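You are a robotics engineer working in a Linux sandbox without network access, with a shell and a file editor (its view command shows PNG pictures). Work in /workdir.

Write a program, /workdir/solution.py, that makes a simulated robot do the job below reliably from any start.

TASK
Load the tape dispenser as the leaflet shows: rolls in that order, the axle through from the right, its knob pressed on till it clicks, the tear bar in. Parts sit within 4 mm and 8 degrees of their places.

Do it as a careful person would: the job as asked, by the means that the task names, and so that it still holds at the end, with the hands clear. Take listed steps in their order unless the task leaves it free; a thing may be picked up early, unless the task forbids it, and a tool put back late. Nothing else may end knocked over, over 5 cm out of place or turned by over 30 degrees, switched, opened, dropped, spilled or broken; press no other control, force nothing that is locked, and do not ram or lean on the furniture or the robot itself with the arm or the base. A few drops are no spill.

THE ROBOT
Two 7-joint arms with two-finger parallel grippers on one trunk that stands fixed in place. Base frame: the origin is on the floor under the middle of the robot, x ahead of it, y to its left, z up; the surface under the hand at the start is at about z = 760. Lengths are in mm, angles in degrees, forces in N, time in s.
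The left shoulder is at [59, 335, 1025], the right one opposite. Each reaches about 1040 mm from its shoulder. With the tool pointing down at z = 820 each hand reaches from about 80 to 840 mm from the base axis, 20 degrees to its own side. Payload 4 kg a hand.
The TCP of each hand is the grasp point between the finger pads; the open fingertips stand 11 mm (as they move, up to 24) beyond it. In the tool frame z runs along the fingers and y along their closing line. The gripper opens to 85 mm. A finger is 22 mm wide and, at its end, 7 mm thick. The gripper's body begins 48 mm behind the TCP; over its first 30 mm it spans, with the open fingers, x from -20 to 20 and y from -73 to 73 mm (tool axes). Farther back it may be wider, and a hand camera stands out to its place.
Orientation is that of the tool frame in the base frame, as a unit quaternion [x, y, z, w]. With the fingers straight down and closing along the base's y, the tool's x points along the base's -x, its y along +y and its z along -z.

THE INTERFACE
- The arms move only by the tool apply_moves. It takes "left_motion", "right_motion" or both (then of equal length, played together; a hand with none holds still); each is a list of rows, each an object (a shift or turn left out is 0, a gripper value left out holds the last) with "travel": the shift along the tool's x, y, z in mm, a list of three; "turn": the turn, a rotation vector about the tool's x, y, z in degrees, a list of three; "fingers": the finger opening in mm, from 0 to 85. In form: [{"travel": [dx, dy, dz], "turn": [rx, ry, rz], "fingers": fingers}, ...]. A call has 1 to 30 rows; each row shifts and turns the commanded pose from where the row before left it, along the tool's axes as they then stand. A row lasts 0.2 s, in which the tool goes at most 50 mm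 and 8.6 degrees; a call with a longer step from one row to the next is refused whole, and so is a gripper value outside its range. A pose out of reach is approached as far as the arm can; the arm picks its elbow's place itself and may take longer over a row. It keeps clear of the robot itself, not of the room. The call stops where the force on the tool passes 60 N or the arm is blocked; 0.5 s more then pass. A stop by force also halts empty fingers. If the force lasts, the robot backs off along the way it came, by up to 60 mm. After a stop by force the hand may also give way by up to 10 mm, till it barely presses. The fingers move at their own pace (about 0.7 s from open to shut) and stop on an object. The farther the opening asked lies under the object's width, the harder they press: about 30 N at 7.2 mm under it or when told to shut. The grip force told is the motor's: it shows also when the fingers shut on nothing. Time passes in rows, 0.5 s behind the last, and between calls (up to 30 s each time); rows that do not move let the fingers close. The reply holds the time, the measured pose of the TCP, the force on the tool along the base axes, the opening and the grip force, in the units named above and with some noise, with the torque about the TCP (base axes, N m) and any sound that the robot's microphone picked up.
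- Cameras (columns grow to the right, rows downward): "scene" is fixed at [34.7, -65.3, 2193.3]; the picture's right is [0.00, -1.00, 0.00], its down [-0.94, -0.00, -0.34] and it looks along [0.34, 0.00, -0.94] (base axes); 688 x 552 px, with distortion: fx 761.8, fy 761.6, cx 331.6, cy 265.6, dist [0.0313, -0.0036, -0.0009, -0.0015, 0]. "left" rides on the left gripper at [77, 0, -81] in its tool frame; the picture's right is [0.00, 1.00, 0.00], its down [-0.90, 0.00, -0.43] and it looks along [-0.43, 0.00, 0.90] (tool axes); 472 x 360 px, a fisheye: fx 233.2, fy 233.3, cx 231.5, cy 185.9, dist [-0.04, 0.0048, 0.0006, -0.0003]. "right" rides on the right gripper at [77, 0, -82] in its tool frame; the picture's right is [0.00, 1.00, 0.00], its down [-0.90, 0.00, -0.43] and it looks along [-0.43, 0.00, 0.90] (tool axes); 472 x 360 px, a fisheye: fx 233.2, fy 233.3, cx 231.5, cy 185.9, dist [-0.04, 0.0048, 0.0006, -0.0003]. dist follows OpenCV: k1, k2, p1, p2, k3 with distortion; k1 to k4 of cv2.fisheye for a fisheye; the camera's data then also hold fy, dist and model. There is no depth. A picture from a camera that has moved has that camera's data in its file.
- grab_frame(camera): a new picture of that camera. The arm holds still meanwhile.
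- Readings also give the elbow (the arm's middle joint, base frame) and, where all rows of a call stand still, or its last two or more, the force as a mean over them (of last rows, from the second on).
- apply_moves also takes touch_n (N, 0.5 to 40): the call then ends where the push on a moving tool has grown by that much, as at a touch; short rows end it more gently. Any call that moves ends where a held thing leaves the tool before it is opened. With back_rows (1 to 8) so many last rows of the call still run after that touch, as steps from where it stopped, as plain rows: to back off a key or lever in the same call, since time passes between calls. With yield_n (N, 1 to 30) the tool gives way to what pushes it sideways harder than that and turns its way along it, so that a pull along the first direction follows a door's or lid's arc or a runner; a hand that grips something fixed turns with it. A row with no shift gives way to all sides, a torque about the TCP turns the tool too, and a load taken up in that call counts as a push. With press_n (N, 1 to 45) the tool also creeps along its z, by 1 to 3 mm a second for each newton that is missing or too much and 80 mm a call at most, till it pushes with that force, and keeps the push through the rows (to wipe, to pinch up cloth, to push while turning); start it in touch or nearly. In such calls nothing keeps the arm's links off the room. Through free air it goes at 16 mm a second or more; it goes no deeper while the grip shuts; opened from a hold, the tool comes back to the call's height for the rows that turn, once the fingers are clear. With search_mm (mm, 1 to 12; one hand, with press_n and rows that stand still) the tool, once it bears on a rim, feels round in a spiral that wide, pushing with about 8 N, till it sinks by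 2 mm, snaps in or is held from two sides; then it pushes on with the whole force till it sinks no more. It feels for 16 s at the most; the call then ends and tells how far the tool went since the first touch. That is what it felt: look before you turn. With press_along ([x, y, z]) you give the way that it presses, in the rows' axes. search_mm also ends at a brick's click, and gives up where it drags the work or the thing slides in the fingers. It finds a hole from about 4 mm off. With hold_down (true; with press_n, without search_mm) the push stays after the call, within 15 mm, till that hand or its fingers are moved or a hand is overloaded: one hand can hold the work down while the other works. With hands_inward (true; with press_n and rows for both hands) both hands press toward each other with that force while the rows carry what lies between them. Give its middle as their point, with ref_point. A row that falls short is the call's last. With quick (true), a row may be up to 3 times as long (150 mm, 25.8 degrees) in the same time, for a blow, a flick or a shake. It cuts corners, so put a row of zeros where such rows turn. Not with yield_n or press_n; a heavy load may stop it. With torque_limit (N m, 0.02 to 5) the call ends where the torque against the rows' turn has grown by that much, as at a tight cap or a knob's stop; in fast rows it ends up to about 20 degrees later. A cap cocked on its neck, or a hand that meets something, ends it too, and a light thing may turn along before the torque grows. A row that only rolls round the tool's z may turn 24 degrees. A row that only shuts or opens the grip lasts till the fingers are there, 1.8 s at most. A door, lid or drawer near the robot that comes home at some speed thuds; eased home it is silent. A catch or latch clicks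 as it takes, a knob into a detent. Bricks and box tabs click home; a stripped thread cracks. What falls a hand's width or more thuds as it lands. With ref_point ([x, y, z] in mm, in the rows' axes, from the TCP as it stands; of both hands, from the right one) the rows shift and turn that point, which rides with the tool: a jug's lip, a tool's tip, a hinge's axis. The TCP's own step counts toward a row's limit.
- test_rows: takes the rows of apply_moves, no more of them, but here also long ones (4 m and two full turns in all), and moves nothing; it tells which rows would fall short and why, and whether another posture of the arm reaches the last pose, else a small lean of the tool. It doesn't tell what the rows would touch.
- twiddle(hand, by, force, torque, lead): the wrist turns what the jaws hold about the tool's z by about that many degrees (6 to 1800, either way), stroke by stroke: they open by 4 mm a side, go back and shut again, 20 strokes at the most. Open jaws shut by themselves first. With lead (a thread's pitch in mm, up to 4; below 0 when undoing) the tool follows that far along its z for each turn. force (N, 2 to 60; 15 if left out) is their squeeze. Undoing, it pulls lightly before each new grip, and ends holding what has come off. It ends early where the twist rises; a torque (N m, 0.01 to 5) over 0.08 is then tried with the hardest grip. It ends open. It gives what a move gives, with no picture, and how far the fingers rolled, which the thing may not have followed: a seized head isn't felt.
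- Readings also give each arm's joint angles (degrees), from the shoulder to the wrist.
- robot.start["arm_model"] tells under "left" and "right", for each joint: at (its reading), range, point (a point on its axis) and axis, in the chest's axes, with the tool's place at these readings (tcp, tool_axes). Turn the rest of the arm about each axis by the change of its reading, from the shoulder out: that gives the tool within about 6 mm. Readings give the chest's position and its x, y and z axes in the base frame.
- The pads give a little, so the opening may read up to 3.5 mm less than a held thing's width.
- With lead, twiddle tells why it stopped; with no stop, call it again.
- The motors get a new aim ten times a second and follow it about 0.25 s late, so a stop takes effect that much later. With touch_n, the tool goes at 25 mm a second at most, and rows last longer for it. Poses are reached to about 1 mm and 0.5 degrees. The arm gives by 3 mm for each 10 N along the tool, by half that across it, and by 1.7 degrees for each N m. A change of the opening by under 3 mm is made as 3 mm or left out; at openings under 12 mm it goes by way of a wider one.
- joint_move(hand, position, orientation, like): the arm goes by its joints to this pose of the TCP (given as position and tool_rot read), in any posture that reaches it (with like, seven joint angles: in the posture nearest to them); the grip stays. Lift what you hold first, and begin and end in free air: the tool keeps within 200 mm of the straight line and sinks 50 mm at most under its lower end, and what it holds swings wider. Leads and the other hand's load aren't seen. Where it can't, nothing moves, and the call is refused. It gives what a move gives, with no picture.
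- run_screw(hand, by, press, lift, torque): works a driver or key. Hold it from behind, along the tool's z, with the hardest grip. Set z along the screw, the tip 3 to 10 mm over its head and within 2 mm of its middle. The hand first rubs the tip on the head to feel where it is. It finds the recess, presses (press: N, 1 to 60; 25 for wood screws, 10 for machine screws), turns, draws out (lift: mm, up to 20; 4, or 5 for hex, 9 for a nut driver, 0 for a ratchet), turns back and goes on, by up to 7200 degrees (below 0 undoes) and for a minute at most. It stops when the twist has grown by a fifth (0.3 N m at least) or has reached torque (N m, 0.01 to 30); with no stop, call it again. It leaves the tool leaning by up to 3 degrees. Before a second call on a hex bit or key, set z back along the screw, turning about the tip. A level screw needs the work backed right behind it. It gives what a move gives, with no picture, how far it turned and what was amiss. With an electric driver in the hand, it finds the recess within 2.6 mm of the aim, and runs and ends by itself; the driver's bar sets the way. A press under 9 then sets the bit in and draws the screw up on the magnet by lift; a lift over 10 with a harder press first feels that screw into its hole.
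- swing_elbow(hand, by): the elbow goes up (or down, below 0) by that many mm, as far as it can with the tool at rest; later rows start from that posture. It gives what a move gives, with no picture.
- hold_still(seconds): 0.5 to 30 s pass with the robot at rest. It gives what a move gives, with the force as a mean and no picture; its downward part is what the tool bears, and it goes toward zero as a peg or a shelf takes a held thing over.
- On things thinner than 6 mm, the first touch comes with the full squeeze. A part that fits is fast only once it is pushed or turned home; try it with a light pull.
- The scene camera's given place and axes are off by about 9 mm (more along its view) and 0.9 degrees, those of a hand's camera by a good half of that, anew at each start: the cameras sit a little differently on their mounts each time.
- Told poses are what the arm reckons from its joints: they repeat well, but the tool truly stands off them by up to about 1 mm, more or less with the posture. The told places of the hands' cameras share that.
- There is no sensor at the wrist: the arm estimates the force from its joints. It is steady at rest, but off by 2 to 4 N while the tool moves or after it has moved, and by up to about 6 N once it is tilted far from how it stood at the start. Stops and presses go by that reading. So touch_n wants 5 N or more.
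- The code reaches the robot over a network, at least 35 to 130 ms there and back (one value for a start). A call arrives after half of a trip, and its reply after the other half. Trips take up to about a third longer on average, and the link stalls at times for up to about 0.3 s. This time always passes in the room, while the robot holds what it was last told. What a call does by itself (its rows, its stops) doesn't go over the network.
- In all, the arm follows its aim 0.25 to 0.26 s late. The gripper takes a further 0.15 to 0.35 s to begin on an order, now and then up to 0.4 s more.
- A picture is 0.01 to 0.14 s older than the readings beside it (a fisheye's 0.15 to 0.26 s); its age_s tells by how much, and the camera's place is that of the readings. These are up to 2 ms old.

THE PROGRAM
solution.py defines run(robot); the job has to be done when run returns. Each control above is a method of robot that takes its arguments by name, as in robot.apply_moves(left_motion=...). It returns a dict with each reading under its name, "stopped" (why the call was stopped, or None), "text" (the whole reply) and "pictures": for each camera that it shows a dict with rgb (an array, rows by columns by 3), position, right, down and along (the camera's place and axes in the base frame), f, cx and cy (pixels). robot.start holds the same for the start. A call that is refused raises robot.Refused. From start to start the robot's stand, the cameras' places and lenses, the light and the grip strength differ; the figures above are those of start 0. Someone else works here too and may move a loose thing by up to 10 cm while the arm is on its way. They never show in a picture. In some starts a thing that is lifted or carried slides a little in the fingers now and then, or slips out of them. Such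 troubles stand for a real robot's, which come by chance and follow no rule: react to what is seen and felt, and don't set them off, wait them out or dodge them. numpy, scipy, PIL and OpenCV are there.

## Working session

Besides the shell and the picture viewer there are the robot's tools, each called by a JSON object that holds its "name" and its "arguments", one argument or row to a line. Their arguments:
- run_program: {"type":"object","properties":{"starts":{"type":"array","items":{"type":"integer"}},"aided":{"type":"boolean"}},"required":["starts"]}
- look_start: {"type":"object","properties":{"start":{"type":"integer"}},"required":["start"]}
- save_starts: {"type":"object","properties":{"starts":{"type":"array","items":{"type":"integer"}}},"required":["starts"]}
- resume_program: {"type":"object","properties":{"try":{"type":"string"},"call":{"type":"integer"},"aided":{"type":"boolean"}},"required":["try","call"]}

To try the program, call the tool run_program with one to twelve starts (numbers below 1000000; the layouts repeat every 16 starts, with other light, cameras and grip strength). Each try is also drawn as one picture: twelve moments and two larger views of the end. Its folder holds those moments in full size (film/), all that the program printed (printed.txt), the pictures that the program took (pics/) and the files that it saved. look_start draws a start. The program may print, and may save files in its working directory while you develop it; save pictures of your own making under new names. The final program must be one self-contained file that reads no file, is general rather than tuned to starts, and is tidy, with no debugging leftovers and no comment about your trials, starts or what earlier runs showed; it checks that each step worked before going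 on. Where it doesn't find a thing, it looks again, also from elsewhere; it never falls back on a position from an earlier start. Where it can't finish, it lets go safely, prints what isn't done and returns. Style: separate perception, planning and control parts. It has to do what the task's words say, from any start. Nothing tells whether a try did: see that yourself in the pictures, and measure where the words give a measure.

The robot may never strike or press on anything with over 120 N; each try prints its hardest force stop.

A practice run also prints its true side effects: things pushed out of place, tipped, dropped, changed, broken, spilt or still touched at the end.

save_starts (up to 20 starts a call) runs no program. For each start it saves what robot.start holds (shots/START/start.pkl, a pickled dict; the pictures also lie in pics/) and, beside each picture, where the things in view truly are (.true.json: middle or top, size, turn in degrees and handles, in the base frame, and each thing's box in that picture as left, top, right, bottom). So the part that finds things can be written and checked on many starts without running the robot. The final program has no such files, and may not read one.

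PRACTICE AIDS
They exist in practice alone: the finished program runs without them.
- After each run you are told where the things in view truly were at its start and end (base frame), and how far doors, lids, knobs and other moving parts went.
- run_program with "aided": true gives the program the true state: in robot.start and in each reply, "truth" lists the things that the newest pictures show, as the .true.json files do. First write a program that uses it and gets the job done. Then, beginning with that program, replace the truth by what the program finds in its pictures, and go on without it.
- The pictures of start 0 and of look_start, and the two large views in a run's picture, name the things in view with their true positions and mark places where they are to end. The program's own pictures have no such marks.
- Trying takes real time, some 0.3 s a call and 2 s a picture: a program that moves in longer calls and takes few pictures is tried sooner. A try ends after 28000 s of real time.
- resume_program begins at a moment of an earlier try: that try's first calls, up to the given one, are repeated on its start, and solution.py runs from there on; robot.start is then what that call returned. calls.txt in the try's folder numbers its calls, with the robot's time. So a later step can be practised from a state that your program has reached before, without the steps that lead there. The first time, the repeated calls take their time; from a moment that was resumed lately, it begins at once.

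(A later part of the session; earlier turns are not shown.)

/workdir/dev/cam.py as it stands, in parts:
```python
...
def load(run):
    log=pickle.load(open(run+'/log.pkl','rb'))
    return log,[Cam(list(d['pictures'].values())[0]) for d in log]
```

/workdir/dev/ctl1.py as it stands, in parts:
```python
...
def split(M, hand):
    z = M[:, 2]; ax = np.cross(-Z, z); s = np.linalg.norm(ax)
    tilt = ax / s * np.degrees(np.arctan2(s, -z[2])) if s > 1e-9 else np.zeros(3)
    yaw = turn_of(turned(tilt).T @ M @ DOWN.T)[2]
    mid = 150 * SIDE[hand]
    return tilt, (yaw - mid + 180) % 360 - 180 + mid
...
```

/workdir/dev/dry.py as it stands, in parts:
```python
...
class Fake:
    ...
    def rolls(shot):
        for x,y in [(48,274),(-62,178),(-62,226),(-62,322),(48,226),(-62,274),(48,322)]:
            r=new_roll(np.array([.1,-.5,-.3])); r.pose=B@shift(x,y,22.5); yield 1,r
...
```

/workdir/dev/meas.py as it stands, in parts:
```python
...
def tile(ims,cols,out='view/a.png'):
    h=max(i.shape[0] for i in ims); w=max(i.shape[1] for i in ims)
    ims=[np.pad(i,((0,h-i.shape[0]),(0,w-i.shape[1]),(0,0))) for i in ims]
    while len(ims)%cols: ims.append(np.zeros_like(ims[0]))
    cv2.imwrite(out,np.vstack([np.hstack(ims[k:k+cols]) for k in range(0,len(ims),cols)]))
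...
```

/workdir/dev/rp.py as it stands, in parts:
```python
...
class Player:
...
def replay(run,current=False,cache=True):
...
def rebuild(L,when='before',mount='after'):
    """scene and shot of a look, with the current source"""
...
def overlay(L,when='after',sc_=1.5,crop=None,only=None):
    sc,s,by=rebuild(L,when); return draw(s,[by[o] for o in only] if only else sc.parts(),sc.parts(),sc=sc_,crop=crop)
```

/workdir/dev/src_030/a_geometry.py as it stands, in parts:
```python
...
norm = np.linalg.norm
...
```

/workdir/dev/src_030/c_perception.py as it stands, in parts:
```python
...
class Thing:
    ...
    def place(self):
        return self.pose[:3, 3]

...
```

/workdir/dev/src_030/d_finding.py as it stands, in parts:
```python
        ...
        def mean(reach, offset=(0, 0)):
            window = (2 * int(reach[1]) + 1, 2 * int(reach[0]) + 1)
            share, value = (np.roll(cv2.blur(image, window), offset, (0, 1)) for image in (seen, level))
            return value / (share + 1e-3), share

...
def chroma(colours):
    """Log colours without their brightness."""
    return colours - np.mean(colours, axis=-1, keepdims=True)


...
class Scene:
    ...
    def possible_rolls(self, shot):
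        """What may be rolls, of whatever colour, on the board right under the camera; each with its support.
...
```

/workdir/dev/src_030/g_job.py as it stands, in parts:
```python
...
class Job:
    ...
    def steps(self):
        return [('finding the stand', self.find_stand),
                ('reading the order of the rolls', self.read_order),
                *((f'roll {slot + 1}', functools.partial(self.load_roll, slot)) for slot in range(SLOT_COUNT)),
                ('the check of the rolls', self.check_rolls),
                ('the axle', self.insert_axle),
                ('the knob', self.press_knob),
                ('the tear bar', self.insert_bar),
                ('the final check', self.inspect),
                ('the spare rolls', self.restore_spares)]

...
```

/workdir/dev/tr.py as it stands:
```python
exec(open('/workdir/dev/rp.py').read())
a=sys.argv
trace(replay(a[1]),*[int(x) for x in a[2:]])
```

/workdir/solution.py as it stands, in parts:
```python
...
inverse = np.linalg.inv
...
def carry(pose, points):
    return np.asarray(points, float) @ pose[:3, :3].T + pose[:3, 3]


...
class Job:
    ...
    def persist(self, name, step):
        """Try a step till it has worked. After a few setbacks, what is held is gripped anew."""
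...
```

{"name": "run_program", "arguments": {
  "starts": [46,58,59,60,61,62,63,64,65,66,67,68]
}}

```text
start 46: the program ran to its end; ended at 965 s after 404 calls; force stops 0; side effects: none; picture: runs/031_start46/film.png
truly, at the start (base frame, mm): teal tape roll middle [723.0, 94.0, 794.0], turned 0.0 degrees; yellow tape roll middle [613.0, -2.0, 794.0], turned 0.0 degrees; purple tape roll middle [613.0, 46.0, 794.0], turned 0.0 degrees; red tape roll middle [614.0, 142.0, 794.0], turned 0.0 degrees; green tape roll middle [723.0, 46.0, 794.0], turned 0.0 degrees; orange tape roll middle [613.0, 94.0, 794.0], turned 0.0 degrees; blue tape roll middle [724.0, 142.0, 794.0], turned 0.0 degrees; wooden axle middle [613.0, -441.0, 796.0], turned 0.0 degrees; tear bar middle [600.0, -200.0, 783.0], turned -90.0 degrees; red axle knob middle [614.0, -60.0, 785.0], turned 180.0 degrees; black tape roll middle [614.0, 190.0, 794.0], turned 0.0 degrees; tape project board middle [675.0, -180.0, 776.0], turned -90.0 degrees; tape stand middle [707.0, -160.0, 799.0], turned -90.0 degrees; pink tape roll middle [724.0, 190.0, 794.0], turned 0.0 degrees
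truly, at the end (base frame, mm): teal tape roll middle [720.0, -98.0, 808.0], turned 0.0 degrees; yellow tape roll middle [720.0, -118.0, 808.0], turned -1.0 degrees; purple tape roll middle [719.0, -140.0, 808.0], turned 0.0 degrees; red tape roll middle [722.0, -160.0, 807.0], turned 179.0 degrees; green tape roll middle [719.0, -181.0, 807.0], turned 180.0 degrees; orange tape roll middle [720.0, -202.0, 808.0], turned 180.0 degrees; blue tape roll middle [719.0, -222.0, 808.0], turned 180.0 degrees; wooden axle middle [721.0, -166.0, 807.0], turned 180.0 degrees; tear bar middle [675.0, -159.0, 811.0], turned -90.0 degrees; red axle knob middle [722.0, -53.0, 807.0], turned 180.0 degrees; black tape roll middle [614.0, 190.0, 794.0], turned 0.0 degrees
truly, parts that move: tuck flap of the marker box turns from 0 (shut) to 90 (open) degrees: 94 at the start, 94 to 94 on the way, 94 at the end
roll 3: stopped in row 8 (right hand): the held thing left the tool; the commanded pose is now the measured one
roll 6: stopped in row 5 (right hand): the held thing left the tool; the commanded pose is now the measured one
the spare rolls: the roll is not where it was
the spare rolls: the roll is not where it was
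the spare rolls: the roll is not where it was
the spare rolls: the roll is not where it was
the spare rolls: the fingers have missed the roll
the spare rolls: there is no room to grip the roll
the spare rolls: the roll is not where it was
the spare rolls: the roll is not where it was
the spare rolls: the roll is not where it was
the spare rolls: the roll is not where it was
Not done: the spare rolls

start 58: the program ran to its end; ended at 308 s after 174 calls; force stops 0; side effects: none; picture: runs/031_start58/film.png
truly, at the start (base frame, mm): teal tape roll middle [723.0, 194.0, 794.0], turned 0.0 degrees; yellow tape roll middle [613.0, 98.0, 794.0], turned 0.0 degrees; purple tape roll middle [613.0, 146.0, 794.0], turned 0.0 degrees; red tape roll middle [613.0, 242.0, 794.0], turned 0.0 degrees; green tape roll middle [723.0, 146.0, 794.0], turned 0.0 degrees; orange tape roll middle [613.0, 194.0, 794.0], turned 0.0 degrees; blue tape roll middle [723.0, 242.0, 794.0], turned 0.0 degrees; wooden axle middle [613.0, -340.0, 796.0], turned 0.0 degrees; tear bar middle [600.0, -100.0, 783.0], turned -90.0 degrees; red axle knob middle [614.0, 40.0, 785.0], turned 180.0 degrees; black tape roll middle [613.0, 290.0, 794.0], turned 0.0 degrees; pink tape roll middle [723.0, 290.0, 794.0], turned 0.0 degrees; tape dispenser leaflet middle [882.0, 300.0, 893.0], turned -90.0 degrees; tape project board middle [675.0, -80.0, 776.0], turned -90.0 degrees; tape stand middle [707.0, -60.0, 799.0], turned -90.0 degrees
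truly, at the end (base frame, mm): teal tape roll middle [722.0, 2.0, 808.0], turned 0.0 degrees; yellow tape roll middle [721.0, -18.0, 808.0], turned 0.0 degrees; purple tape roll middle [722.0, -39.0, 807.0], turned 0.0 degrees; red tape roll middle [721.0, -60.0, 808.0], turned 1.0 degrees; green tape roll middle [722.0, -81.0, 807.0], turned 0.0 degrees; orange tape roll middle [719.0, -102.0, 808.0], turned -1.0 degrees; blue tape roll middle [719.0, -123.0, 808.0], turned 0.0 degrees; wooden axle middle [720.0, -66.0, 807.0], turned 0.0 degrees; tear bar middle [675.0, -59.0, 811.0], turned -91.0 degrees; red axle knob middle [721.0, 48.0, 807.0], turned 180.0 degrees; black tape roll middle [614.0, 290.0, 794.0], turned 0.0 degrees; pink tape roll middle [724.0, 290.0, 794.0], turned 0.0 degrees
The dispenser is loaded.

start 59: the program ran to its end; ended at 309 s after 169 calls; force stops 0; side effects: none; picture: runs/031_start59/film.png
truly, at the start (base frame, mm): teal tape roll middle [723.0, 94.0, 794.0], turned 0.0 degrees; yellow tape roll middle [613.0, -2.0, 794.0], turned 0.0 degrees; purple tape roll middle [613.0, 46.0, 794.0], turned 0.0 degrees; red tape roll middle [614.0, 142.0, 794.0], turned 0.0 degrees; green tape roll middle [723.0, 46.0, 794.0], turned 0.0 degrees; orange tape roll middle [613.0, 94.0, 794.0], turned 0.0 degrees; blue tape roll middle [724.0, 142.0, 794.0], turned 0.0 degrees; wooden axle middle [613.0, -441.0, 796.0], turned 0.0 degrees; tear bar middle [600.0, -200.0, 783.0], turned -90.0 degrees; red axle knob middle [614.0, -60.0, 785.0], turned 180.0 degrees; black tape roll middle [614.0, 190.0, 794.0], turned 0.0 degrees; pink tape roll middle [724.0, 190.0, 794.0], turned 0.0 degrees; tape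 project board middle [675.0, -180.0, 776.0], turned -90.0 degrees; tape stand middle [707.0, -160.0, 799.0], turned -90.0 degrees; tape dispenser leaflet middle [882.0, 200.0, 893.0], turned -90.0 degrees
truly, at the end (base frame, mm): teal tape roll middle [719.0, -97.0, 808.0], turned 0.0 degrees; yellow tape roll middle [719.0, -117.0, 807.0], turned 0.0 degrees; purple tape roll middle [719.0, -138.0, 808.0], turned 0.0 degrees; red tape roll middle [722.0, -159.0, 807.0], turned -180.0 degrees; green tape roll middle [720.0, -180.0, 808.0], turned -180.0 degrees; orange tape roll middle [721.0, -202.0, 808.0], turned -179.0 degrees; blue tape roll middle [722.0, -223.0, 808.0], turned -179.0 degrees; wooden axle middle [721.0, -166.0, 807.0], turned 0.0 degrees; tear bar middle [675.0, -160.0, 811.0], turned -90.0 degrees; red axle knob middle [720.0, -53.0, 807.0], turned -180.0 degrees; black tape roll middle [614.0, 190.0, 794.0], turned 0.0 degrees
The dispenser is loaded.

start 60: the program ran to its end; ended at 300 s after 168 calls; force stops 0; side effects: none; picture: runs/031_start60/film.png
truly, at the start (base frame, mm): teal tape roll middle [623.0, 94.0, 794.0], turned 0.0 degrees; yellow tape roll middle [513.0, -2.0, 794.0], turned 0.0 degrees; purple tape roll middle [513.0, 46.0, 794.0], turned 0.0 degrees; red tape roll middle [514.0, 142.0, 794.0], turned 0.0 degrees; green tape roll middle [623.0, 46.0, 794.0], turned 0.0 degrees; orange tape roll middle [513.0, 94.0, 794.0], turned 0.0 degrees; blue tape roll middle [624.0, 142.0, 794.0], turned 0.0 degrees; wooden axle middle [513.0, -441.0, 796.0], turned 0.0 degrees; tear bar middle [500.0, -200.0, 783.0], turned -90.0 degrees; red axle knob middle [514.0, -60.0, 785.0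], turned 180.0 degrees; black tape roll middle [514.0, 190.0, 794.0], turned 0.0 degrees; pink tape roll middle [624.0, 190.0, 794.0], turned 0.0 degrees; tape stand middle [607.0, -160.0, 799.0], turned -90.0 degrees; tape project board middle [575.0, -180.0, 776.0], turned -90.0 degrees; tape dispenser leaflet middle [782.0, 200.0, 893.0], turned -90.0 degrees
truly, at the end (base frame, mm): teal tape roll middle [619.0, -98.0, 808.0], turned 0.0 degrees; yellow tape roll middle [621.0, -118.0, 808.0], turned -1.0 degrees; purple tape roll middle [619.0, -139.0, 808.0], turned 1.0 degrees; red tape roll middle [619.0, -160.0, 808.0], turned 0.0 degrees; green tape roll middle [621.0, -182.0, 808.0], turned 180.0 degrees; orange tape roll middle [619.0, -202.0, 808.0], turned -1.0 degrees; blue tape roll middle [620.0, -224.0, 808.0], turned 179.0 degrees; wooden axle middle [620.0, -167.0, 807.0], turned 0.0 degrees; tear bar middle [574.0, -159.0, 811.0], turned -90.0 degrees; red axle knob middle [620.0, -53.0, 807.0], turned 180.0 degrees; black tape roll middle [514.0, 190.0, 794.0], turned 0.0 degrees
The dispenser is loaded.

start 61: the program ran to its end; ended at 307 s after 169 calls; force stops 0; side effects: none; picture: runs/031_start61/film.png
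truly, at the start (base frame, mm): teal tape roll middle [723.0, 194.0, 794.0], turned 0.0 degrees; yellow tape roll middle [613.0, 98.0, 794.0], turned 0.0 degrees; purple tape roll middle [613.0, 146.0, 794.0], turned 0.0 degrees; red tape roll middle [613.0, 242.0, 794.0], turned 0.0 degrees; green tape roll middle [723.0, 146.0, 794.0], turned 0.0 degrees; orange tape roll middle [613.0, 194.0, 794.0], turned 0.0 degrees; blue tape roll middle [723.0, 242.0, 794.0], turned 0.0 degrees; wooden axle middle [613.0, -340.0, 796.0], turned 0.0 degrees; tear bar middle [600.0, -100.0, 783.0], turned -90.0 degrees; red axle knob middle [614.0, 40.0, 785.0], turned 180.0 degrees; black tape roll middle [613.0, 290.0, 794.0], turned 0.0 degrees; tape project board middle [675.0, -80.0, 776.0], turned -90.0 degrees; tape stand middle [707.0, -60.0, 799.0], turned -90.0 degrees; pink tape roll middle [723.0, 290.0, 794.0], turned 0.0 degrees
truly, at the end (base frame, mm): teal tape roll middle [721.0, 4.0, 808.0], turned 0.0 degrees; yellow tape roll middle [722.0, -17.0, 807.0], turned 0.0 degrees; purple tape roll middle [720.0, -38.0, 808.0], turned 0.0 degrees; red tape roll middle [719.0, -59.0, 808.0], turned 0.0 degrees; green tape roll middle [720.0, -80.0, 808.0], turned 0.0 degrees; orange tape roll middle [718.0, -101.0, 808.0], turned 1.0 degrees; blue tape roll middle [722.0, -123.0, 807.0], turned 0.0 degrees; wooden axle middle [720.0, -66.0, 807.0], turned 0.0 degrees; tear bar middle [674.0, -59.0, 811.0], turned -90.0 degrees; red axle knob middle [721.0, 47.0, 807.0], turned 180.0 degrees; black tape roll middle [613.0, 290.0, 794.0], turned 0.0 degrees; pink tape roll middle [723.0, 290.0, 794.0], turned 0.0 degrees
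The dispenser is loaded.

start 62: the program ran to its end; ended at 359 s after 192 calls; force stops 0; side effects: none; picture: runs/031_start62/film.png
truly, at the start (base frame, mm): teal tape roll middle [723.0, 94.0, 794.0], turned 0.0 degrees; yellow tape roll middle [613.0, -2.0, 794.0], turned 0.0 degrees; purple tape roll middle [613.0, 46.0, 794.0], turned 0.0 degrees; red tape roll middle [614.0, 142.0, 794.0], turned 0.0 degrees; green tape roll middle [723.0, 46.0, 794.0], turned 0.0 degrees; orange tape roll middle [613.0, 94.0, 794.0], turned 0.0 degrees; blue tape roll middle [724.0, 142.0, 794.0], turned 0.0 degrees; wooden axle middle [613.0, -441.0, 796.0], turned 0.0 degrees; tear bar middle [600.0, -200.0, 783.0], turned -90.0 degrees; red axle knob middle [614.0, -60.0, 785.0], turned 180.0 degrees; black tape roll middle [614.0, 190.0, 794.0], turned 0.0 degrees; tape project board middle [675.0, -180.0, 776.0], turned -90.0 degrees; tape stand middle [707.0, -160.0, 799.0], turned -90.0 degrees; pink tape roll middle [724.0, 190.0, 794.0], turned 0.0 degrees
truly, at the end (base frame, mm): teal tape roll middle [721.0, -97.0, 808.0], turned 0.0 degrees; yellow tape roll middle [718.0, -118.0, 808.0], turned 0.0 degrees; purple tape roll middle [718.0, -139.0, 808.0], turned 0.0 degrees; red tape roll middle [721.0, -159.0, 808.0], turned 180.0 degrees; green tape roll middle [718.0, -181.0, 808.0], turned -180.0 degrees; orange tape roll middle [718.0, -201.0, 808.0], turned 180.0 degrees; blue tape roll middle [720.0, -223.0, 808.0], turned 180.0 degrees; wooden axle middle [720.0, -166.0, 807.0], turned 0.0 degrees; tear bar middle [674.0, -159.0, 811.0], turned -90.0 degrees; red axle knob middle [720.0, -52.0, 807.0], turned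 180.0 degrees
roll 6: stopped in row 4 (right hand): the held thing left the tool; the commanded pose is now the measured one
The dispenser is loaded.

start 63: the program ran to its end; ended at 318 s after 172 calls; force stops 0; side effects: none; picture: runs/031_start63/film.png
truly, at the start (base frame, mm): teal tape roll middle [723.0, 94.0, 794.0], turned 0.0 degrees; yellow tape roll middle [613.0, -2.0, 794.0], turned 0.0 degrees; purple tape roll middle [613.0, 46.0, 794.0], turned 0.0 degrees; red tape roll middle [614.0, 142.0, 794.0], turned 0.0 degrees; green tape roll middle [723.0, 46.0, 794.0], turned 0.0 degrees; orange tape roll middle [613.0, 94.0, 794.0], turned 0.0 degrees; blue tape roll middle [724.0, 142.0, 794.0], turned 0.0 degrees; wooden axle middle [613.0, -441.0, 796.0], turned 0.0 degrees; tear bar middle [600.0, -200.0, 783.0], turned -90.0 degrees; red axle knob middle [614.0, -60.0, 785.0], turned 180.0 degrees; black tape roll middle [614.0, 190.0, 794.0], turned 0.0 degrees; tape project board middle [675.0, -180.0, 776.0], turned -90.0 degrees; tape stand middle [707.0, -160.0, 799.0], turned -90.0 degrees; pink tape roll middle [724.0, 190.0, 794.0], turned 0.0 degrees
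truly, at the end (base frame, mm): teal tape roll middle [722.0, -98.0, 808.0], turned 0.0 degrees; yellow tape roll middle [719.0, -118.0, 808.0], turned 0.0 degrees; purple tape roll middle [718.0, -139.0, 808.0], turned 0.0 degrees; red tape roll middle [722.0, -160.0, 807.0], turned 180.0 degrees; green tape roll middle [719.0, -181.0, 808.0], turned 179.0 degrees; orange tape roll middle [720.0, -202.0, 808.0], turned 180.0 degrees; blue tape roll middle [721.0, -222.0, 808.0], turned 180.0 degrees; wooden axle middle [720.0, -167.0, 807.0], turned 0.0 degrees; tear bar middle [674.0, -159.0, 811.0], turned -90.0 degrees; red axle knob middle [721.0, -53.0, 807.0], turned 180.0 degrees; black tape roll middle [614.0, 190.0, 794.0], turned 0.0 degrees
The dispenser is loaded.

start 64: the program ran to its end; ended at 319 s after 171 calls; force stops 0; side effects: none; picture: runs/031_start64/film.png
truly, at the start (base frame, mm): teal tape roll middle [624.0, 144.0, 794.0], turned 0.0 degrees; yellow tape roll middle [513.0, 48.0, 794.0], turned 0.0 degrees; purple tape roll middle [513.0, 96.0, 794.0], turned 0.0 degrees; red tape roll middle [514.0, 192.0, 794.0], turned 0.0 degrees; green tape roll middle [623.0, 96.0, 794.0], turned 0.0 degrees; orange tape roll middle [514.0, 144.0, 794.0], turned 0.0 degrees; blue tape roll middle [624.0, 192.0, 794.0], turned 0.0 degrees; wooden axle middle [513.0, -391.0, 796.0], turned 0.0 degrees; tear bar middle [500.0, -150.0, 783.0], turned -90.0 degrees; red axle knob middle [514.0, -10.0, 785.0], turned 180.0 degrees; black tape roll middle [514.0, 240.0, 794.0], turned 0.0 degrees; pink tape roll middle [624.0, 240.0, 794.0], turned 0.0 degrees; tape stand middle [607.0, -110.0, 799.0], turned -90.0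 degrees; tape project board middle [575.0, -130.0, 776.0], turned -90.0 degrees; tape dispenser leaflet middle [782.0, 250.0, 893.0], turned -90.0 degrees
truly, at the end (base frame, mm): teal tape roll middle [622.0, -47.0, 808.0], turned -180.0 degrees; yellow tape roll middle [619.0, -69.0, 807.0], turned 0.0 degrees; purple tape roll middle [621.0, -88.0, 808.0], turned 0.0 degrees; red tape roll middle [620.0, -111.0, 808.0], turned 1.0 degrees; green tape roll middle [621.0, -131.0, 808.0], turned 0.0 degrees; orange tape roll middle [619.0, -152.0, 808.0], turned 0.0 degrees; blue tape roll middle [621.0, -173.0, 808.0], turned -180.0 degrees; wooden axle middle [620.0, -116.0, 807.0], turned 0.0 degrees; tear bar middle [575.0, -110.0, 811.0], turned -90.0 degrees; red axle knob middle [620.0, -3.0, 807.0], turned 180.0 degrees; black tape roll middle [514.0, 240.0, 794.0], turned 0.0 degrees; pink tape roll middle [624.0, 240.0, 794.0], turned 0.0 degrees
The dispenser is loaded.

start 65: the program ran to its end; ended at 323 s after 189 calls; force stops 0; side effects: none; picture: runs/031_start65/film.png
truly, at the start (base frame, mm): teal tape roll middle [574.0, 194.0, 794.0], turned 0.0 degrees; yellow tape roll middle [463.0, 98.0, 794.0], turned 0.0 degrees; purple tape roll middle [464.0, 146.0, 794.0], turned 0.0 degrees; red tape roll middle [464.0, 242.0, 794.0], turned 0.0 degrees; green tape roll middle [574.0, 146.0, 794.0], turned 0.0 degrees; orange tape roll middle [464.0, 194.0, 794.0], turned 0.0 degrees; blue tape roll middle [574.0, 242.0, 794.0], turned 0.0 degrees; wooden axle middle [463.0, -340.0, 796.0], turned 0.0 degrees; tear bar middle [450.0, -100.0, 783.0], turned -90.0 degrees; red axle knob middle [464.0,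 40.0, 785.0], turned 180.0 degrees; black tape roll middle [464.0, 290.0, 794.0], turned 0.0 degrees; pink tape roll middle [574.0, 290.0, 794.0], turned 0.0 degrees; tape stand middle [557.0, -60.0, 799.0], turned -90.0 degrees; tape project board middle [525.0, -80.0, 776.0], turned -90.0 degrees; tape dispenser leaflet middle [732.0, 300.0, 893.0], turned -90.0 degrees; green marker middle [725.0, -90.0, 789.0], turned -179.0 degrees
truly, at the end (base frame, mm): teal tape roll middle [571.0, 3.0, 808.0], turned 180.0 degrees; yellow tape roll middle [568.0, -18.0, 807.0], turned 0.0 degrees; purple tape roll middle [568.0, -39.0, 807.0], turned 0.0 degrees; red tape roll middle [572.0, -60.0, 808.0], turned 180.0 degrees; green tape roll middle [568.0, -81.0, 808.0], turned 0.0 degrees; orange tape roll middle [568.0, -101.0, 807.0], turned 0.0 degrees; blue tape roll middle [568.0, -123.0, 807.0], turned 0.0 degrees; wooden axle middle [570.0, -66.0, 807.0], turned 180.0 degrees; tear bar middle [524.0, -59.0, 811.0], turned -90.0 degrees; red axle knob middle [570.0, 48.0, 807.0], turned 180.0 degrees; black tape roll middle [464.0, 290.0, 794.0], turned 0.0 degrees; pink tape roll middle [574.0, 290.0, 794.0], turned 0.0 degrees; tape dispenser leaflet middle [732.0, 300.0, 893.0], turned -90.0 degrees; striped paper tape middle [795.0, -627.0, 767.0], turned -90.0 degrees
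roll 4: stopped in row 9 (left hand): the held thing left the tool; the commanded pose is now the measured one
The dispenser is loaded.

start 66: the program ran to its end; ended at 314 s after 171 calls; force stops 0; side effects: none; picture: runs/031_start66/film.png
truly, at the start (base frame, mm): teal tape roll middle [723.0, 44.0, 794.0], turned 0.0 degrees; yellow tape roll middle [613.0, -52.0, 794.0], turned 0.0 degrees; purple tape roll middle [613.0, -4.0, 794.0], turned 0.0 degrees; red tape roll middle [613.0, 92.0, 794.0], turned 0.0 degrees; green tape roll middle [723.0, -4.0, 794.0], turned 0.0 degrees; orange tape roll middle [613.0, 44.0, 794.0], turned 0.0 degrees; blue tape roll middle [723.0, 92.0, 794.0], turned 0.0 degrees; wooden axle middle [613.0, -490.0, 796.0], turned 0.0 degrees; tear bar middle [600.0, -250.0, 783.0], turned -90.0 degrees; red axle knob middle [614.0, -110.0, 785.0], turned 180.0 degrees; black tape roll middle [613.0, 140.0, 794.0], turned 0.0 degrees; tape project board middle [675.0, -230.0, 776.0], turned -90.0 degrees; pink tape roll middle [723.0, 140.0, 794.0], turned 0.0 degrees; tape stand middle [707.0, -210.0, 799.0], turned -90.0 degrees
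truly, at the end (base frame, mm): teal tape roll middle [722.0, -147.0, 808.0], turned 179.0 degrees; yellow tape roll middle [718.0, -168.0, 807.0], turned -1.0 degrees; purple tape roll middle [720.0, -188.0, 808.0], turned 180.0 degrees; red tape roll middle [721.0, -210.0, 807.0], turned 179.0 degrees; green tape roll middle [721.0, -231.0, 808.0], turned 179.0 degrees; orange tape roll middle [717.0, -251.0, 808.0], turned -1.0 degrees; blue tape roll middle [717.0, -272.0, 807.0], turned 179.0 degrees; wooden axle middle [719.0, -215.0, 807.0], turned -1.0 degrees; tear bar middle [674.0, -208.0, 811.0], turned -91.0 degrees; red axle knob middle [721.0, -102.0, 807.0], turned 179.0 degrees
The dispenser is loaded.

start 67: the program ran to its end; ended at 338 s after 178 calls; force stops 0; side effects: none; picture: runs/031_start67/film.png
truly, at the start (base frame, mm): teal tape roll middle [623.0, 94.0, 794.0], turned 0.0 degrees; yellow tape roll middle [513.0, -2.0, 794.0], turned 0.0 degrees; purple tape roll middle [513.0, 46.0, 794.0], turned 0.0 degrees; red tape roll middle [513.0, 142.0, 794.0], turned 0.0 degrees; green tape roll middle [623.0, 46.0, 794.0], turned 0.0 degrees; orange tape roll middle [513.0, 94.0, 794.0], turned 0.0 degrees; blue tape roll middle [623.0, 142.0, 794.0], turned 0.0 degrees; wooden axle middle [513.0, -440.0, 796.0], turned 0.0 degrees; tear bar middle [500.0, -200.0, 783.0], turned -90.0 degrees; red axle knob middle [514.0, -60.0, 785.0], turned 180.0 degrees; black tape roll middle [513.0, 190.0, 794.0], turned 0.0 degrees; pink tape roll middle [623.0, 190.0, 794.0], turned 0.0 degrees; tape dispenser leaflet middle [782.0, 200.0, 893.0], turned -90.0 degrees; tape stand middle [607.0, -160.0, 799.0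], turned -90.0 degrees; tape project board middle [575.0, -180.0, 776.0], turned -90.0 degrees
truly, at the end (base frame, mm): teal tape roll middle [619.0, -98.0, 808.0], turned 0.0 degrees; yellow tape roll middle [621.0, -118.0, 808.0], turned 0.0 degrees; purple tape roll middle [621.0, -138.0, 808.0], turned -180.0 degrees; red tape roll middle [619.0, -160.0, 808.0], turned 0.0 degrees; green tape roll middle [618.0, -180.0, 807.0], turned 0.0 degrees; orange tape roll middle [619.0, -201.0, 808.0], turned -1.0 degrees; blue tape roll middle [621.0, -223.0, 808.0], turned 179.0 degrees; wooden axle middle [620.0, -166.0, 807.0], turned 0.0 degrees; tear bar middle [574.0, -159.0, 811.0], turned -90.0 degrees; red axle knob middle [621.0, -52.0, 807.0], turned 180.0 degrees; black tape roll middle [514.0, 190.0, 794.0], turned 0.0 degrees
The dispenser is loaded.

start 68: the program ran to its end; ended at 312 s after 171 calls; force stops 0; side effects: none; picture: runs/031_start68/film.png
truly, at the start (base frame, mm): teal tape roll middle [724.0, 194.0, 794.0], turned 0.0 degrees; yellow tape roll middle [613.0, 98.0, 794.0], turned 0.0 degrees; purple tape roll middle [614.0, 146.0, 794.0], turned 0.0 degrees; red tape roll middle [614.0, 242.0, 794.0], turned 0.0 degrees; green tape roll middle [724.0, 146.0, 794.0], turned 0.0 degrees; orange tape roll middle [614.0, 194.0, 794.0], turned 0.0 degrees; blue tape roll middle [724.0, 242.0, 794.0], turned 0.0 degrees; wooden axle middle [613.0, -341.0, 796.0], turned 0.0 degrees; tear bar middle [600.0, -100.0, 783.0], turned -90.0 degrees; red axle knob middle [614.0, 40.0, 785.0], turned 180.0 degrees; black tape roll middle [614.0, 290.0, 794.0], turned 0.0 degrees; pink tape roll middle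 [724.0, 290.0, 794.0], turned 0.0 degrees; tape project board middle [675.0, -80.0, 776.0], turned -90.0 degrees; tape stand middle [707.0, -60.0, 799.0], turned -90.0 degrees
truly, at the end (base frame, mm): teal tape roll middle [720.0, 4.0, 808.0], turned 1.0 degrees; yellow tape roll middle [722.0, -17.0, 808.0], turned 0.0 degrees; purple tape roll middle [722.0, -38.0, 807.0], turned 0.0 degrees; red tape roll middle [719.0, -59.0, 808.0], turned 0.0 degrees; green tape roll middle [722.0, -79.0, 808.0], turned 1.0 degrees; orange tape roll middle [719.0, -100.0, 808.0], turned 0.0 degrees; blue tape roll middle [719.0, -122.0, 808.0], turned 0.0 degrees; wooden axle middle [720.0, -65.0, 807.0], turned 180.0 degrees; tear bar middle [675.0, -59.0, 811.0], turned -90.0 degrees; red axle knob middle [720.0, 48.0, 807.0], turned 180.0 degrees; pink tape roll middle [724.0, 290.0, 794.0], turned 0.0 degrees
The dispenser is loaded.
```

```bash
cd /workdir && python3 dev/tr.py 031_start46 > /tmp/tr46.txt; grep -n "restore" /tmp/tr46.txt | head -16 | cut -c1-330; cat > /tmp/t.py <<'EOF'
exec(open('/workdir/dev/rp.py').read())
Ls=replay('031_start46')
i=[k for k,L in enumerate(Ls) if 'restore' in L['stack']][0]
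for k in (13,i):
  print(k,[(p['name'],None if p['pose'] is None else p['pose'][:3,3].round().astype(int).tolist()) for p in Ls[k]['after']['parts']])
print(i)
EOF
timeout 500 python3 /tmp/t.py
```

```text
61:60 #208 431s l restore_spares | roll0 0.95 [-0.3, 0.7, 0.2, 0.7, 0.0, 0.3] | roll8 0.55 [-0.1, 0.2, 0.3, -0.8, -0.0, -0.4] | roll9 0.00  | roll9 0.00  | roll9 0.00 
62:61 #210 433s l restore_spares | roll0 0.70 [0.7, 0.0, 0.4, -1.8, 0.0, 0.5] | roll8 0.65 [1.1, 0.7, -1.4, -0.0, -0.0, 0.1] | roll9 0.37 [827, 349, 781] | roll9 0.88 [742, -77, 793]
63:62 #212 440s l view_board<recover<restore_spares | roll0 0.92 [0.0, 0.4, -0.5, -0.8, -0.0, -0.3] | roll8 0.48 [-0.2, 0.2, -0.1, -0.8, -0.1, 0.5] | roll9 0.71 [683, -85, 844] | roll9 0.62 [822, 357, 787]
64:63 #215 454s r examine<recover<restore_spares | 
65:64 #217 457s r examine<recover<restore_spares | 
66:65 #219 460s r examine<recover<restore_spares | roll9 0.31 [-3.5, -1.0, -15.1, 8.2, 0.4, 4.7] | roll9 0.50 [686, -96, 841]
67:66 #221 464s r aim_at<pick<fetch<restore_spares | roll9 0.00  | "the spare rolls: the roll is not where it was"
68:67 #224 471s l restore_spares | roll0 0.94 [-0.4, 0.6, -0.0, 0.5, 0.0, 0.1] | roll8 0.67 [1.4, 0.2, -0.5, 0.0, -0.0, -0.3] | roll9 0.00  | roll9 0.00 
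69:68 #226 474s l restore_spares | roll0 0.77 [1.0, -0.1, 1.1, -0.9, 0.0, -0.0] | roll8 0.67 [0.7, 0.3, -1.6, 0.2, 0.0, 0.1] | roll9 0.55 [827, 356, 782] | roll9 0.57 [818, 346, 797]
70:69 #229 485s r view_board<recover<restore_spares | roll9 0.60 [694, -227, 847] | roll9 0.41 [547, -97, 798]
71:70 #231 496s r examine<recover<restore_spares | 
72:71 #233 499s r examine<recover<restore_spares | 
73:72 #235 502s r examine<recover<restore_spares | roll9 0.24 [3.8, -7.8, 0.0, 10.1, 0.3, 0.1] | roll9 0.45 [687, -234, 844]
74:73 #237 508s r aim_at<pick<fetch<restore_spares | roll9 0.39 [4.6, -0.2, -1.0] | "the spare rolls: the roll is not where it was"
75:74 #240 515s l restore_spares | roll0 0.93 [-0.4, 0.4, 0.2, -0.0, -0.0, 0.1] | roll8 0.64 [1.3, 0.5, -0.1, 0.3, 0.0, -0.2] | roll9 0.42 [846, 382, 789] | roll9 0.44 [819, 365, 796]
76:75 #242 519s l restore_spares | roll0 0.70 [0.7, 0.3, 0.8, 0.6, 0.0, -0.0] | roll8 0.65 [0.9, 0.1, -1.3, -0.2, -0.0, 0.1] | roll9 0.61 [734, -42, 828] | roll9 0.91 [740, -74, 796]
13 [('stand', [707, -160, 772]), ('axle', [614, -543, 797]), ('knob', [614, -59, 786]), ('tear bar', [601, -201, 784]), ('roll', [614, 190, 794]), ('roll', [614, 46, 794]), ('roll', [614, 94, 794]), ('roll', [723, 94, 794]), ('roll', [614, -2, 794]), ('roll', [614, 143, 794]), ('roll', [723, 142, 794]), ('roll', [722, 46, 794]), ('roll', [722, 190, 794]), ('roll', [671, -273, 794])]
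60 [('stand', [707, -161, 772]), ('axle', [719, -269, 808]), ('knob', [721, -54, 808]), ('tear bar', [675, -159, 812]), ('roll', [614, 190, 794]), ('roll', [719, -141, 808]), ('roll', [720, -203, 808]), ('roll', [720, -99, 808]), ('roll', [721, -119, 808]), ('roll', [722, -160, 808]), ('roll', [719, -222, 808]), ('roll', [718, -182, 808]), ('roll', [722, 190, 794])]
60
```

```bash
cd /workdir && cat > /tmp/t.py <<'EOF'
exec(open('/workdir/dev/rp.py').read())
Ls=replay('031_start46')
ims=[]
for L in Ls[:14]:
    if 'read_order' in L['stack'] and 'view_board' in L['stack']:
        sc,s,by=rebuild(Ls[13],'after'); s=rebuild(L,'before')[1]
        sc.rolls.clear()
        fs=[(round(q,2),r.place.round().tolist(),r.colour.round(2).tolist(),round(norm(chroma(r.colour)),2),r) for q,r in sc.possible_rolls(s)]
        for f in fs:
            if f[1][1]<-50: print(L['i'],f[:4]); M=dict(L); M['x']=Ls[13]['after']; ims.append(overlay(M,'x',1.6))
tile(ims,2)
EOF
timeout 500 python3 /tmp/t.py; cat > dev/t67.py <<'EOF'
import glob,re,sys
exec(open('/workdir/dev/rp.py').read())
EOF
sed -n 1,60p dev/rp.py
```

```text
10 (np.float64(0.31), [671.0, -273.0, 794.0], [-1.409999966621399, -1.6200000047683716, -1.7899999618530273], np.float32(0.26))
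"""exec me. replay(run, current=False) -> looks (list of dict) ; each look has shot, stack, events, state"""
exec(open('/workdir/dev/t.py').read())
import copy,io,contextlib
class End(BaseException): pass
class Player:
    class Refused(Exception): pass
    def __init__(s,run):
        s.start,s.calls=pickle.load(open(f'/workdir/runs/{run}/rec.pkl','rb')); s.i=0; s.t=0
    def __getattr__(s,name):
        def call(**a):
            if s.i>=len(s.calls) or s.calls[s.i][0]!=name: raise End
            r=s.calls[s.i][2]; s.i+=1
            if isinstance(r,str): raise s.Refused(r)
            s.t=r.get('t',s.t)
            if s.hook: s.hook(name,s.calls[s.i-1][1],r)
            return r
        return call
def label(job,p):
    if p.name!='roll': return p.name
    return 'roll%d'%job.scene.rolls.index(p) if p in job.scene.rolls else 'cand'
def replay(run,current=False,cache=True):
    cf=f'/workdir/runs/{run}/looks.pkl'
    if cache and not current and os.path.exists(cf): return pickle.load(open(cf,'rb'))
    G=dict(__name__='x')
    src=''.join(open(f).read() for f in sorted(glob.glob('/workdir/src/[a-z]_*.py'))) if current else open(f'/workdir/runs/{run}/solution.py').read()
    exec(compile(src,run,'exec'),G)
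    P=Player(run); P.hook=None; job=G['Job'](P); looks=[]
    def state():
        sc=job.scene
        return dict(board=sc.board.pose,parts=[dict(name=p.name,label=label(job,p),pose=p.pose.copy(),local=p.local.copy(),carrier=getattr(p.carrier,'hand',getattr(p.carrier,'name',None)),colour=getattr(p,'colour',None)) for p in sc.parts()],mounts={h:a.mount.pose.copy() for h,a in job.rig.arms.items()})
    def close():
        if looks and 'after' not in looks[-1]: looks[-1]['after']=state()
    def hook(name,a,r):
        close()
        if name!='grab_frame' and looks:
            opts={k:v for k,v in a.items() if 'motion' not in k and k not in('ref_point','position','orientation','like')}
            if opts or r.get('stopped') or r.get('heard'):
                looks[-1]['events'].append(('call',P.i,r['t'],opts,(r.get('stopped') or '')[:60],r.get('heard'),{h:(np.array(r[h+'_position']),np.array(r[h+'_wrist_force']),r[h+'_width'],job.rig.arms[h].aim[:3,3].copy()) for h in SIDES if h+'_motion' in a}))
    P.hook=hook
    look0=G['Arm'].look
    def look(arm):
        s=look0(arm); st=[]; f=sys._getframe(1)
        while f and f.f_code.co_name!='persist': st.append(f.f_code.co_name); f=f.f_back
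        looks.append(dict(i=len(looks),call=P.i,t=P.t,hand=arm.hand,stack='<'.join(st),picture=P.calls[P.i-1][2]['pictures'][arm.hand],tool=arm.pose,opening=arm.reading('width'),before=state(),events=[]))
        return s
    G['Arm'].look=look
    bf=G['Scene'].best_fit
    def best_fit(sc,part,shots,poses,spread,*a,**k):
        q,pose=bf(sc,part,shots,poses,spread,*a,**k)
        looks[-1]['events'].append(('fit',label(job,part),q,pose,step_between(poses[0],pose) if pose is not None and len(poses)==1 else None,getattr(part,'colour',None))); return q,pose
    G['Scene'].best_fit=best_fit
    G['print']=lambda *a:looks[-1]['events'].append(('say',' '.join(map(str,a))))
    try: job.run()
    except End: looks[-1]['events'].append(('say','-- replay ended'))
    close()
    if not current: pickle.dump(looks,open(cf,'wb'))
    return looks
def trace(looks,lo=0,hi=999,cands=False):
    for L in looks[lo:hi]:
        out=[]
```

View /workdir/view/a.png

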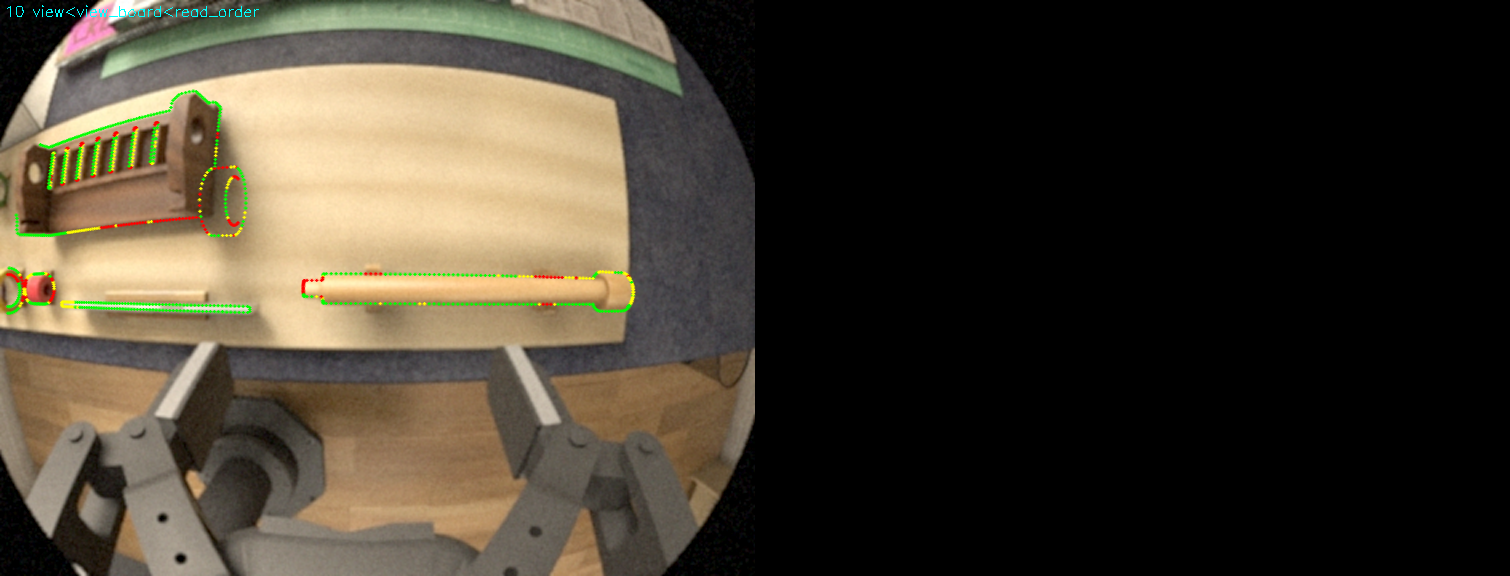

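```bash
cd /workdir && cat > dev/t67.py <<'EOF'
# roll candidates in all recorded starts -> /tmp/cand_RUN.pkl
exec(open('/workdir/dev/rp.py').read())
for run in sys.argv[1:]:
    out=f'/tmp/cand_{run}.pkl'
    if os.path.exists(out): continue
    G=dict(__name__='x'); exec(compile(open(f'/workdir/runs/{run}/solution.py').read(),run,'exec'),G)
    P=Player(run); P.hook=None; job=G['Job'](P); C=[]
    pr=G['Scene'].possible_rolls
    def possible(sc,shot):
        for q,r in pr(sc,shot):
            C.append((q,r)); yield q,r
    G['Scene'].possible_rolls=possible
    try:
        job.persist('a',job.find_stand); job.persist('b',job.read_order)
    except End: print(run,'ended'); continue
    sc=job.scene
    pickle.dump([(q,carry(inverse(sc.board.pose),r.place),r.colour,r in sc.rolls,r in job.order) for q,r in C],open(out,'wb'))
EOF
python3 - <<'EOF' > /tmp/runs.txt
import glob,os
seen={}
for d in sorted(glob.glob('/workdir/runs/0*_start*')):
    if os.path.exists(d+'/rec.pkl') and int(os.path.basename(d)[:3])>=18: seen[d.split('start')[-1]]=os.path.basename(d)
print('\n'.join(seen.values()))
EOF
wc -l /tmp/runs.txt; (cat /tmp/runs.txt | OMP_NUM_THREADS=1 timeout 570 xargs -P2 -n4 python3 dev/t67.py) 2>&1 | tail; ls /tmp/cand_* | wc -l
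```

```text
58 /tmp/runs.txt
Traceback (most recent call last):
  File "/workdir/dev/t67.py", line 8, in <module>
    pr=G['Scene'].possible_rolls
       ^^^^^^^^^^^^^^^^^^^^^^^^^
AttributeError: type object 'Scene' has no attribute 'possible_rolls'
Traceback (most recent call last):
  File "/workdir/dev/t67.py", line 8, in <module>
    pr=G['Scene'].possible_rolls
       ^^^^^^^^^^^^^^^^^^^^^^^^^
AttributeError: type object 'Scene' has no attribute 'possible_rolls'
44
```

```bash
cd /workdir && (grep -v "^01\|^02[0-1]" /tmp/runs.txt | OMP_NUM_THREADS=1 timeout 500 xargs -P2 -n1 python3 dev/t67.py) 2>&1 | grep -c Error; cat > dev/t68.py <<'EOF'
exec(open('/workdir/dev/rp.py').read())
T={'yellow':(-62,178),'purple':(-62,226),'orange':(-62,274),'red':(-62,322),'black':(-62,370),'green':(48,226),'teal':(48,274),'blue':(48,322),'pink':(48,370)}
S={k:[] for k in T}; n=0
for f in sorted(glob.glob('/tmp/cand_*.pkl')):
    C=pickle.load(open(f,'rb')); n+=1; got=set()
    for q,p,c,kept,used in C:
        k=min(T,key=lambda k:norm(p[:2]-T[k]))
        if norm(p[:2]-T[k])<12:
            if kept: S[k].append((q,norm(chroma(c)),c.max(),c.mean())); got.add(k)
        else: print(f[10:-4],'phantom',round(q,2),p.round()[:2],c.round(2),round(norm(chroma(c)),2),'KEPT' if kept else '')
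    if len(got)<9: print(f[10:-4],'missing',set(T)-got)
print(n)
for k,v in S.items():
    v=np.array(v); print(f'{k:7}',len(v),'q',np.sort(v[:,0])[:4].round(2),'chroma',v[:,1].min().round(2),v[:,1].max().round(2),'max',v[:,2].min().round(2),v[:,2].max().round(2))
EOF
python3 dev/t68.py
```

```text
0
020_start11 phantom 0.3 [ 12. 232.] [-1.13 -0.7  -1.04] 0.33 
020_start11 phantom 0.42 [-59. 305.] [-0.69 -1.23 -1.29] 0.47 
020_start11 phantom 0.34 [ -2. -92.] [-1.44 -1.68 -1.86] 0.29 
020_start33 missing {'pink'}
024_start14 phantom 0.35 [ 19. -84.] [-1.18 -1.37 -1.51] 0.23 
024_start7 phantom 0.35 [-67. 304.] [-0.78 -1.15 -1.21] 0.33 
025_start1 phantom 0.32 [ 17. -86.] [-1.07 -1.26 -1.39] 0.23 
025_start2 phantom 0.31 [  9. -86.] [-1.41 -1.6  -1.74] 0.24 
028_start40 phantom 0.31 [  8. -88.] [-1.26 -1.44 -1.57] 0.22 
029_start44 missing {'pink'}
029_start47 phantom 0.29 [ 23. -85.] [-1.25 -1.44 -1.58] 0.23 
029_start51 phantom 0.41 [-52. 123.] [ 0.06 -0.9  -0.63] 0.7 
030_start54 phantom 0.31 [-16. -85.] [-1.2  -1.4  -1.51] 0.22 
031_start46 phantom 0.49 [ 45. 306.] [-1.63 -1.51 -1.16] 0.34 
031_start46 phantom 0.31 [ -8. -94.] [-1.41 -1.62 -1.79] 0.26 KEPT
031_start64 phantom 0.49 [ 35. 365.] [-0.57 -0.88 -0.59] 0.24 KEPT
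031_start64 missing {'pink'}
031_start67 phantom 0.33 [ 21. -84.] [-1.27 -1.48 -1.63] 0.25 
45
yellow  45 q [0.51 0.63 0.66 0.68] chroma 0.62 0.96 max -0.12 0.34
purple  45 q [0.74 0.75 0.75 0.75] chroma 0.67 0.77 max -0.23 0.36
orange  45 q [0.74 0.75 0.76 0.78] chroma 0.57 0.8 max -0.12 0.32
red     45 q [0.57 0.61 0.62 0.63] chroma 0.44 0.62 max -0.21 0.16
black   45 q [0.85 0.87 0.88 0.88] chroma 0.19 0.3 max -1.22 -0.67
green   45 q [0.46 0.5  0.51 0.52] chroma 0.43 0.58 max -0.52 -0.07
teal    45 q [0.67 0.68 0.71 0.71] chroma 0.7 0.9 max -0.17 0.18
blue    45 q [0.62 0.64 0.64 0.65] chroma 0.7 0.89 max -0.07 0.34
pink    42 q [0.38 0.4  0.45 0.46] chroma 0.27 0.32 max -0.2 0.15
```

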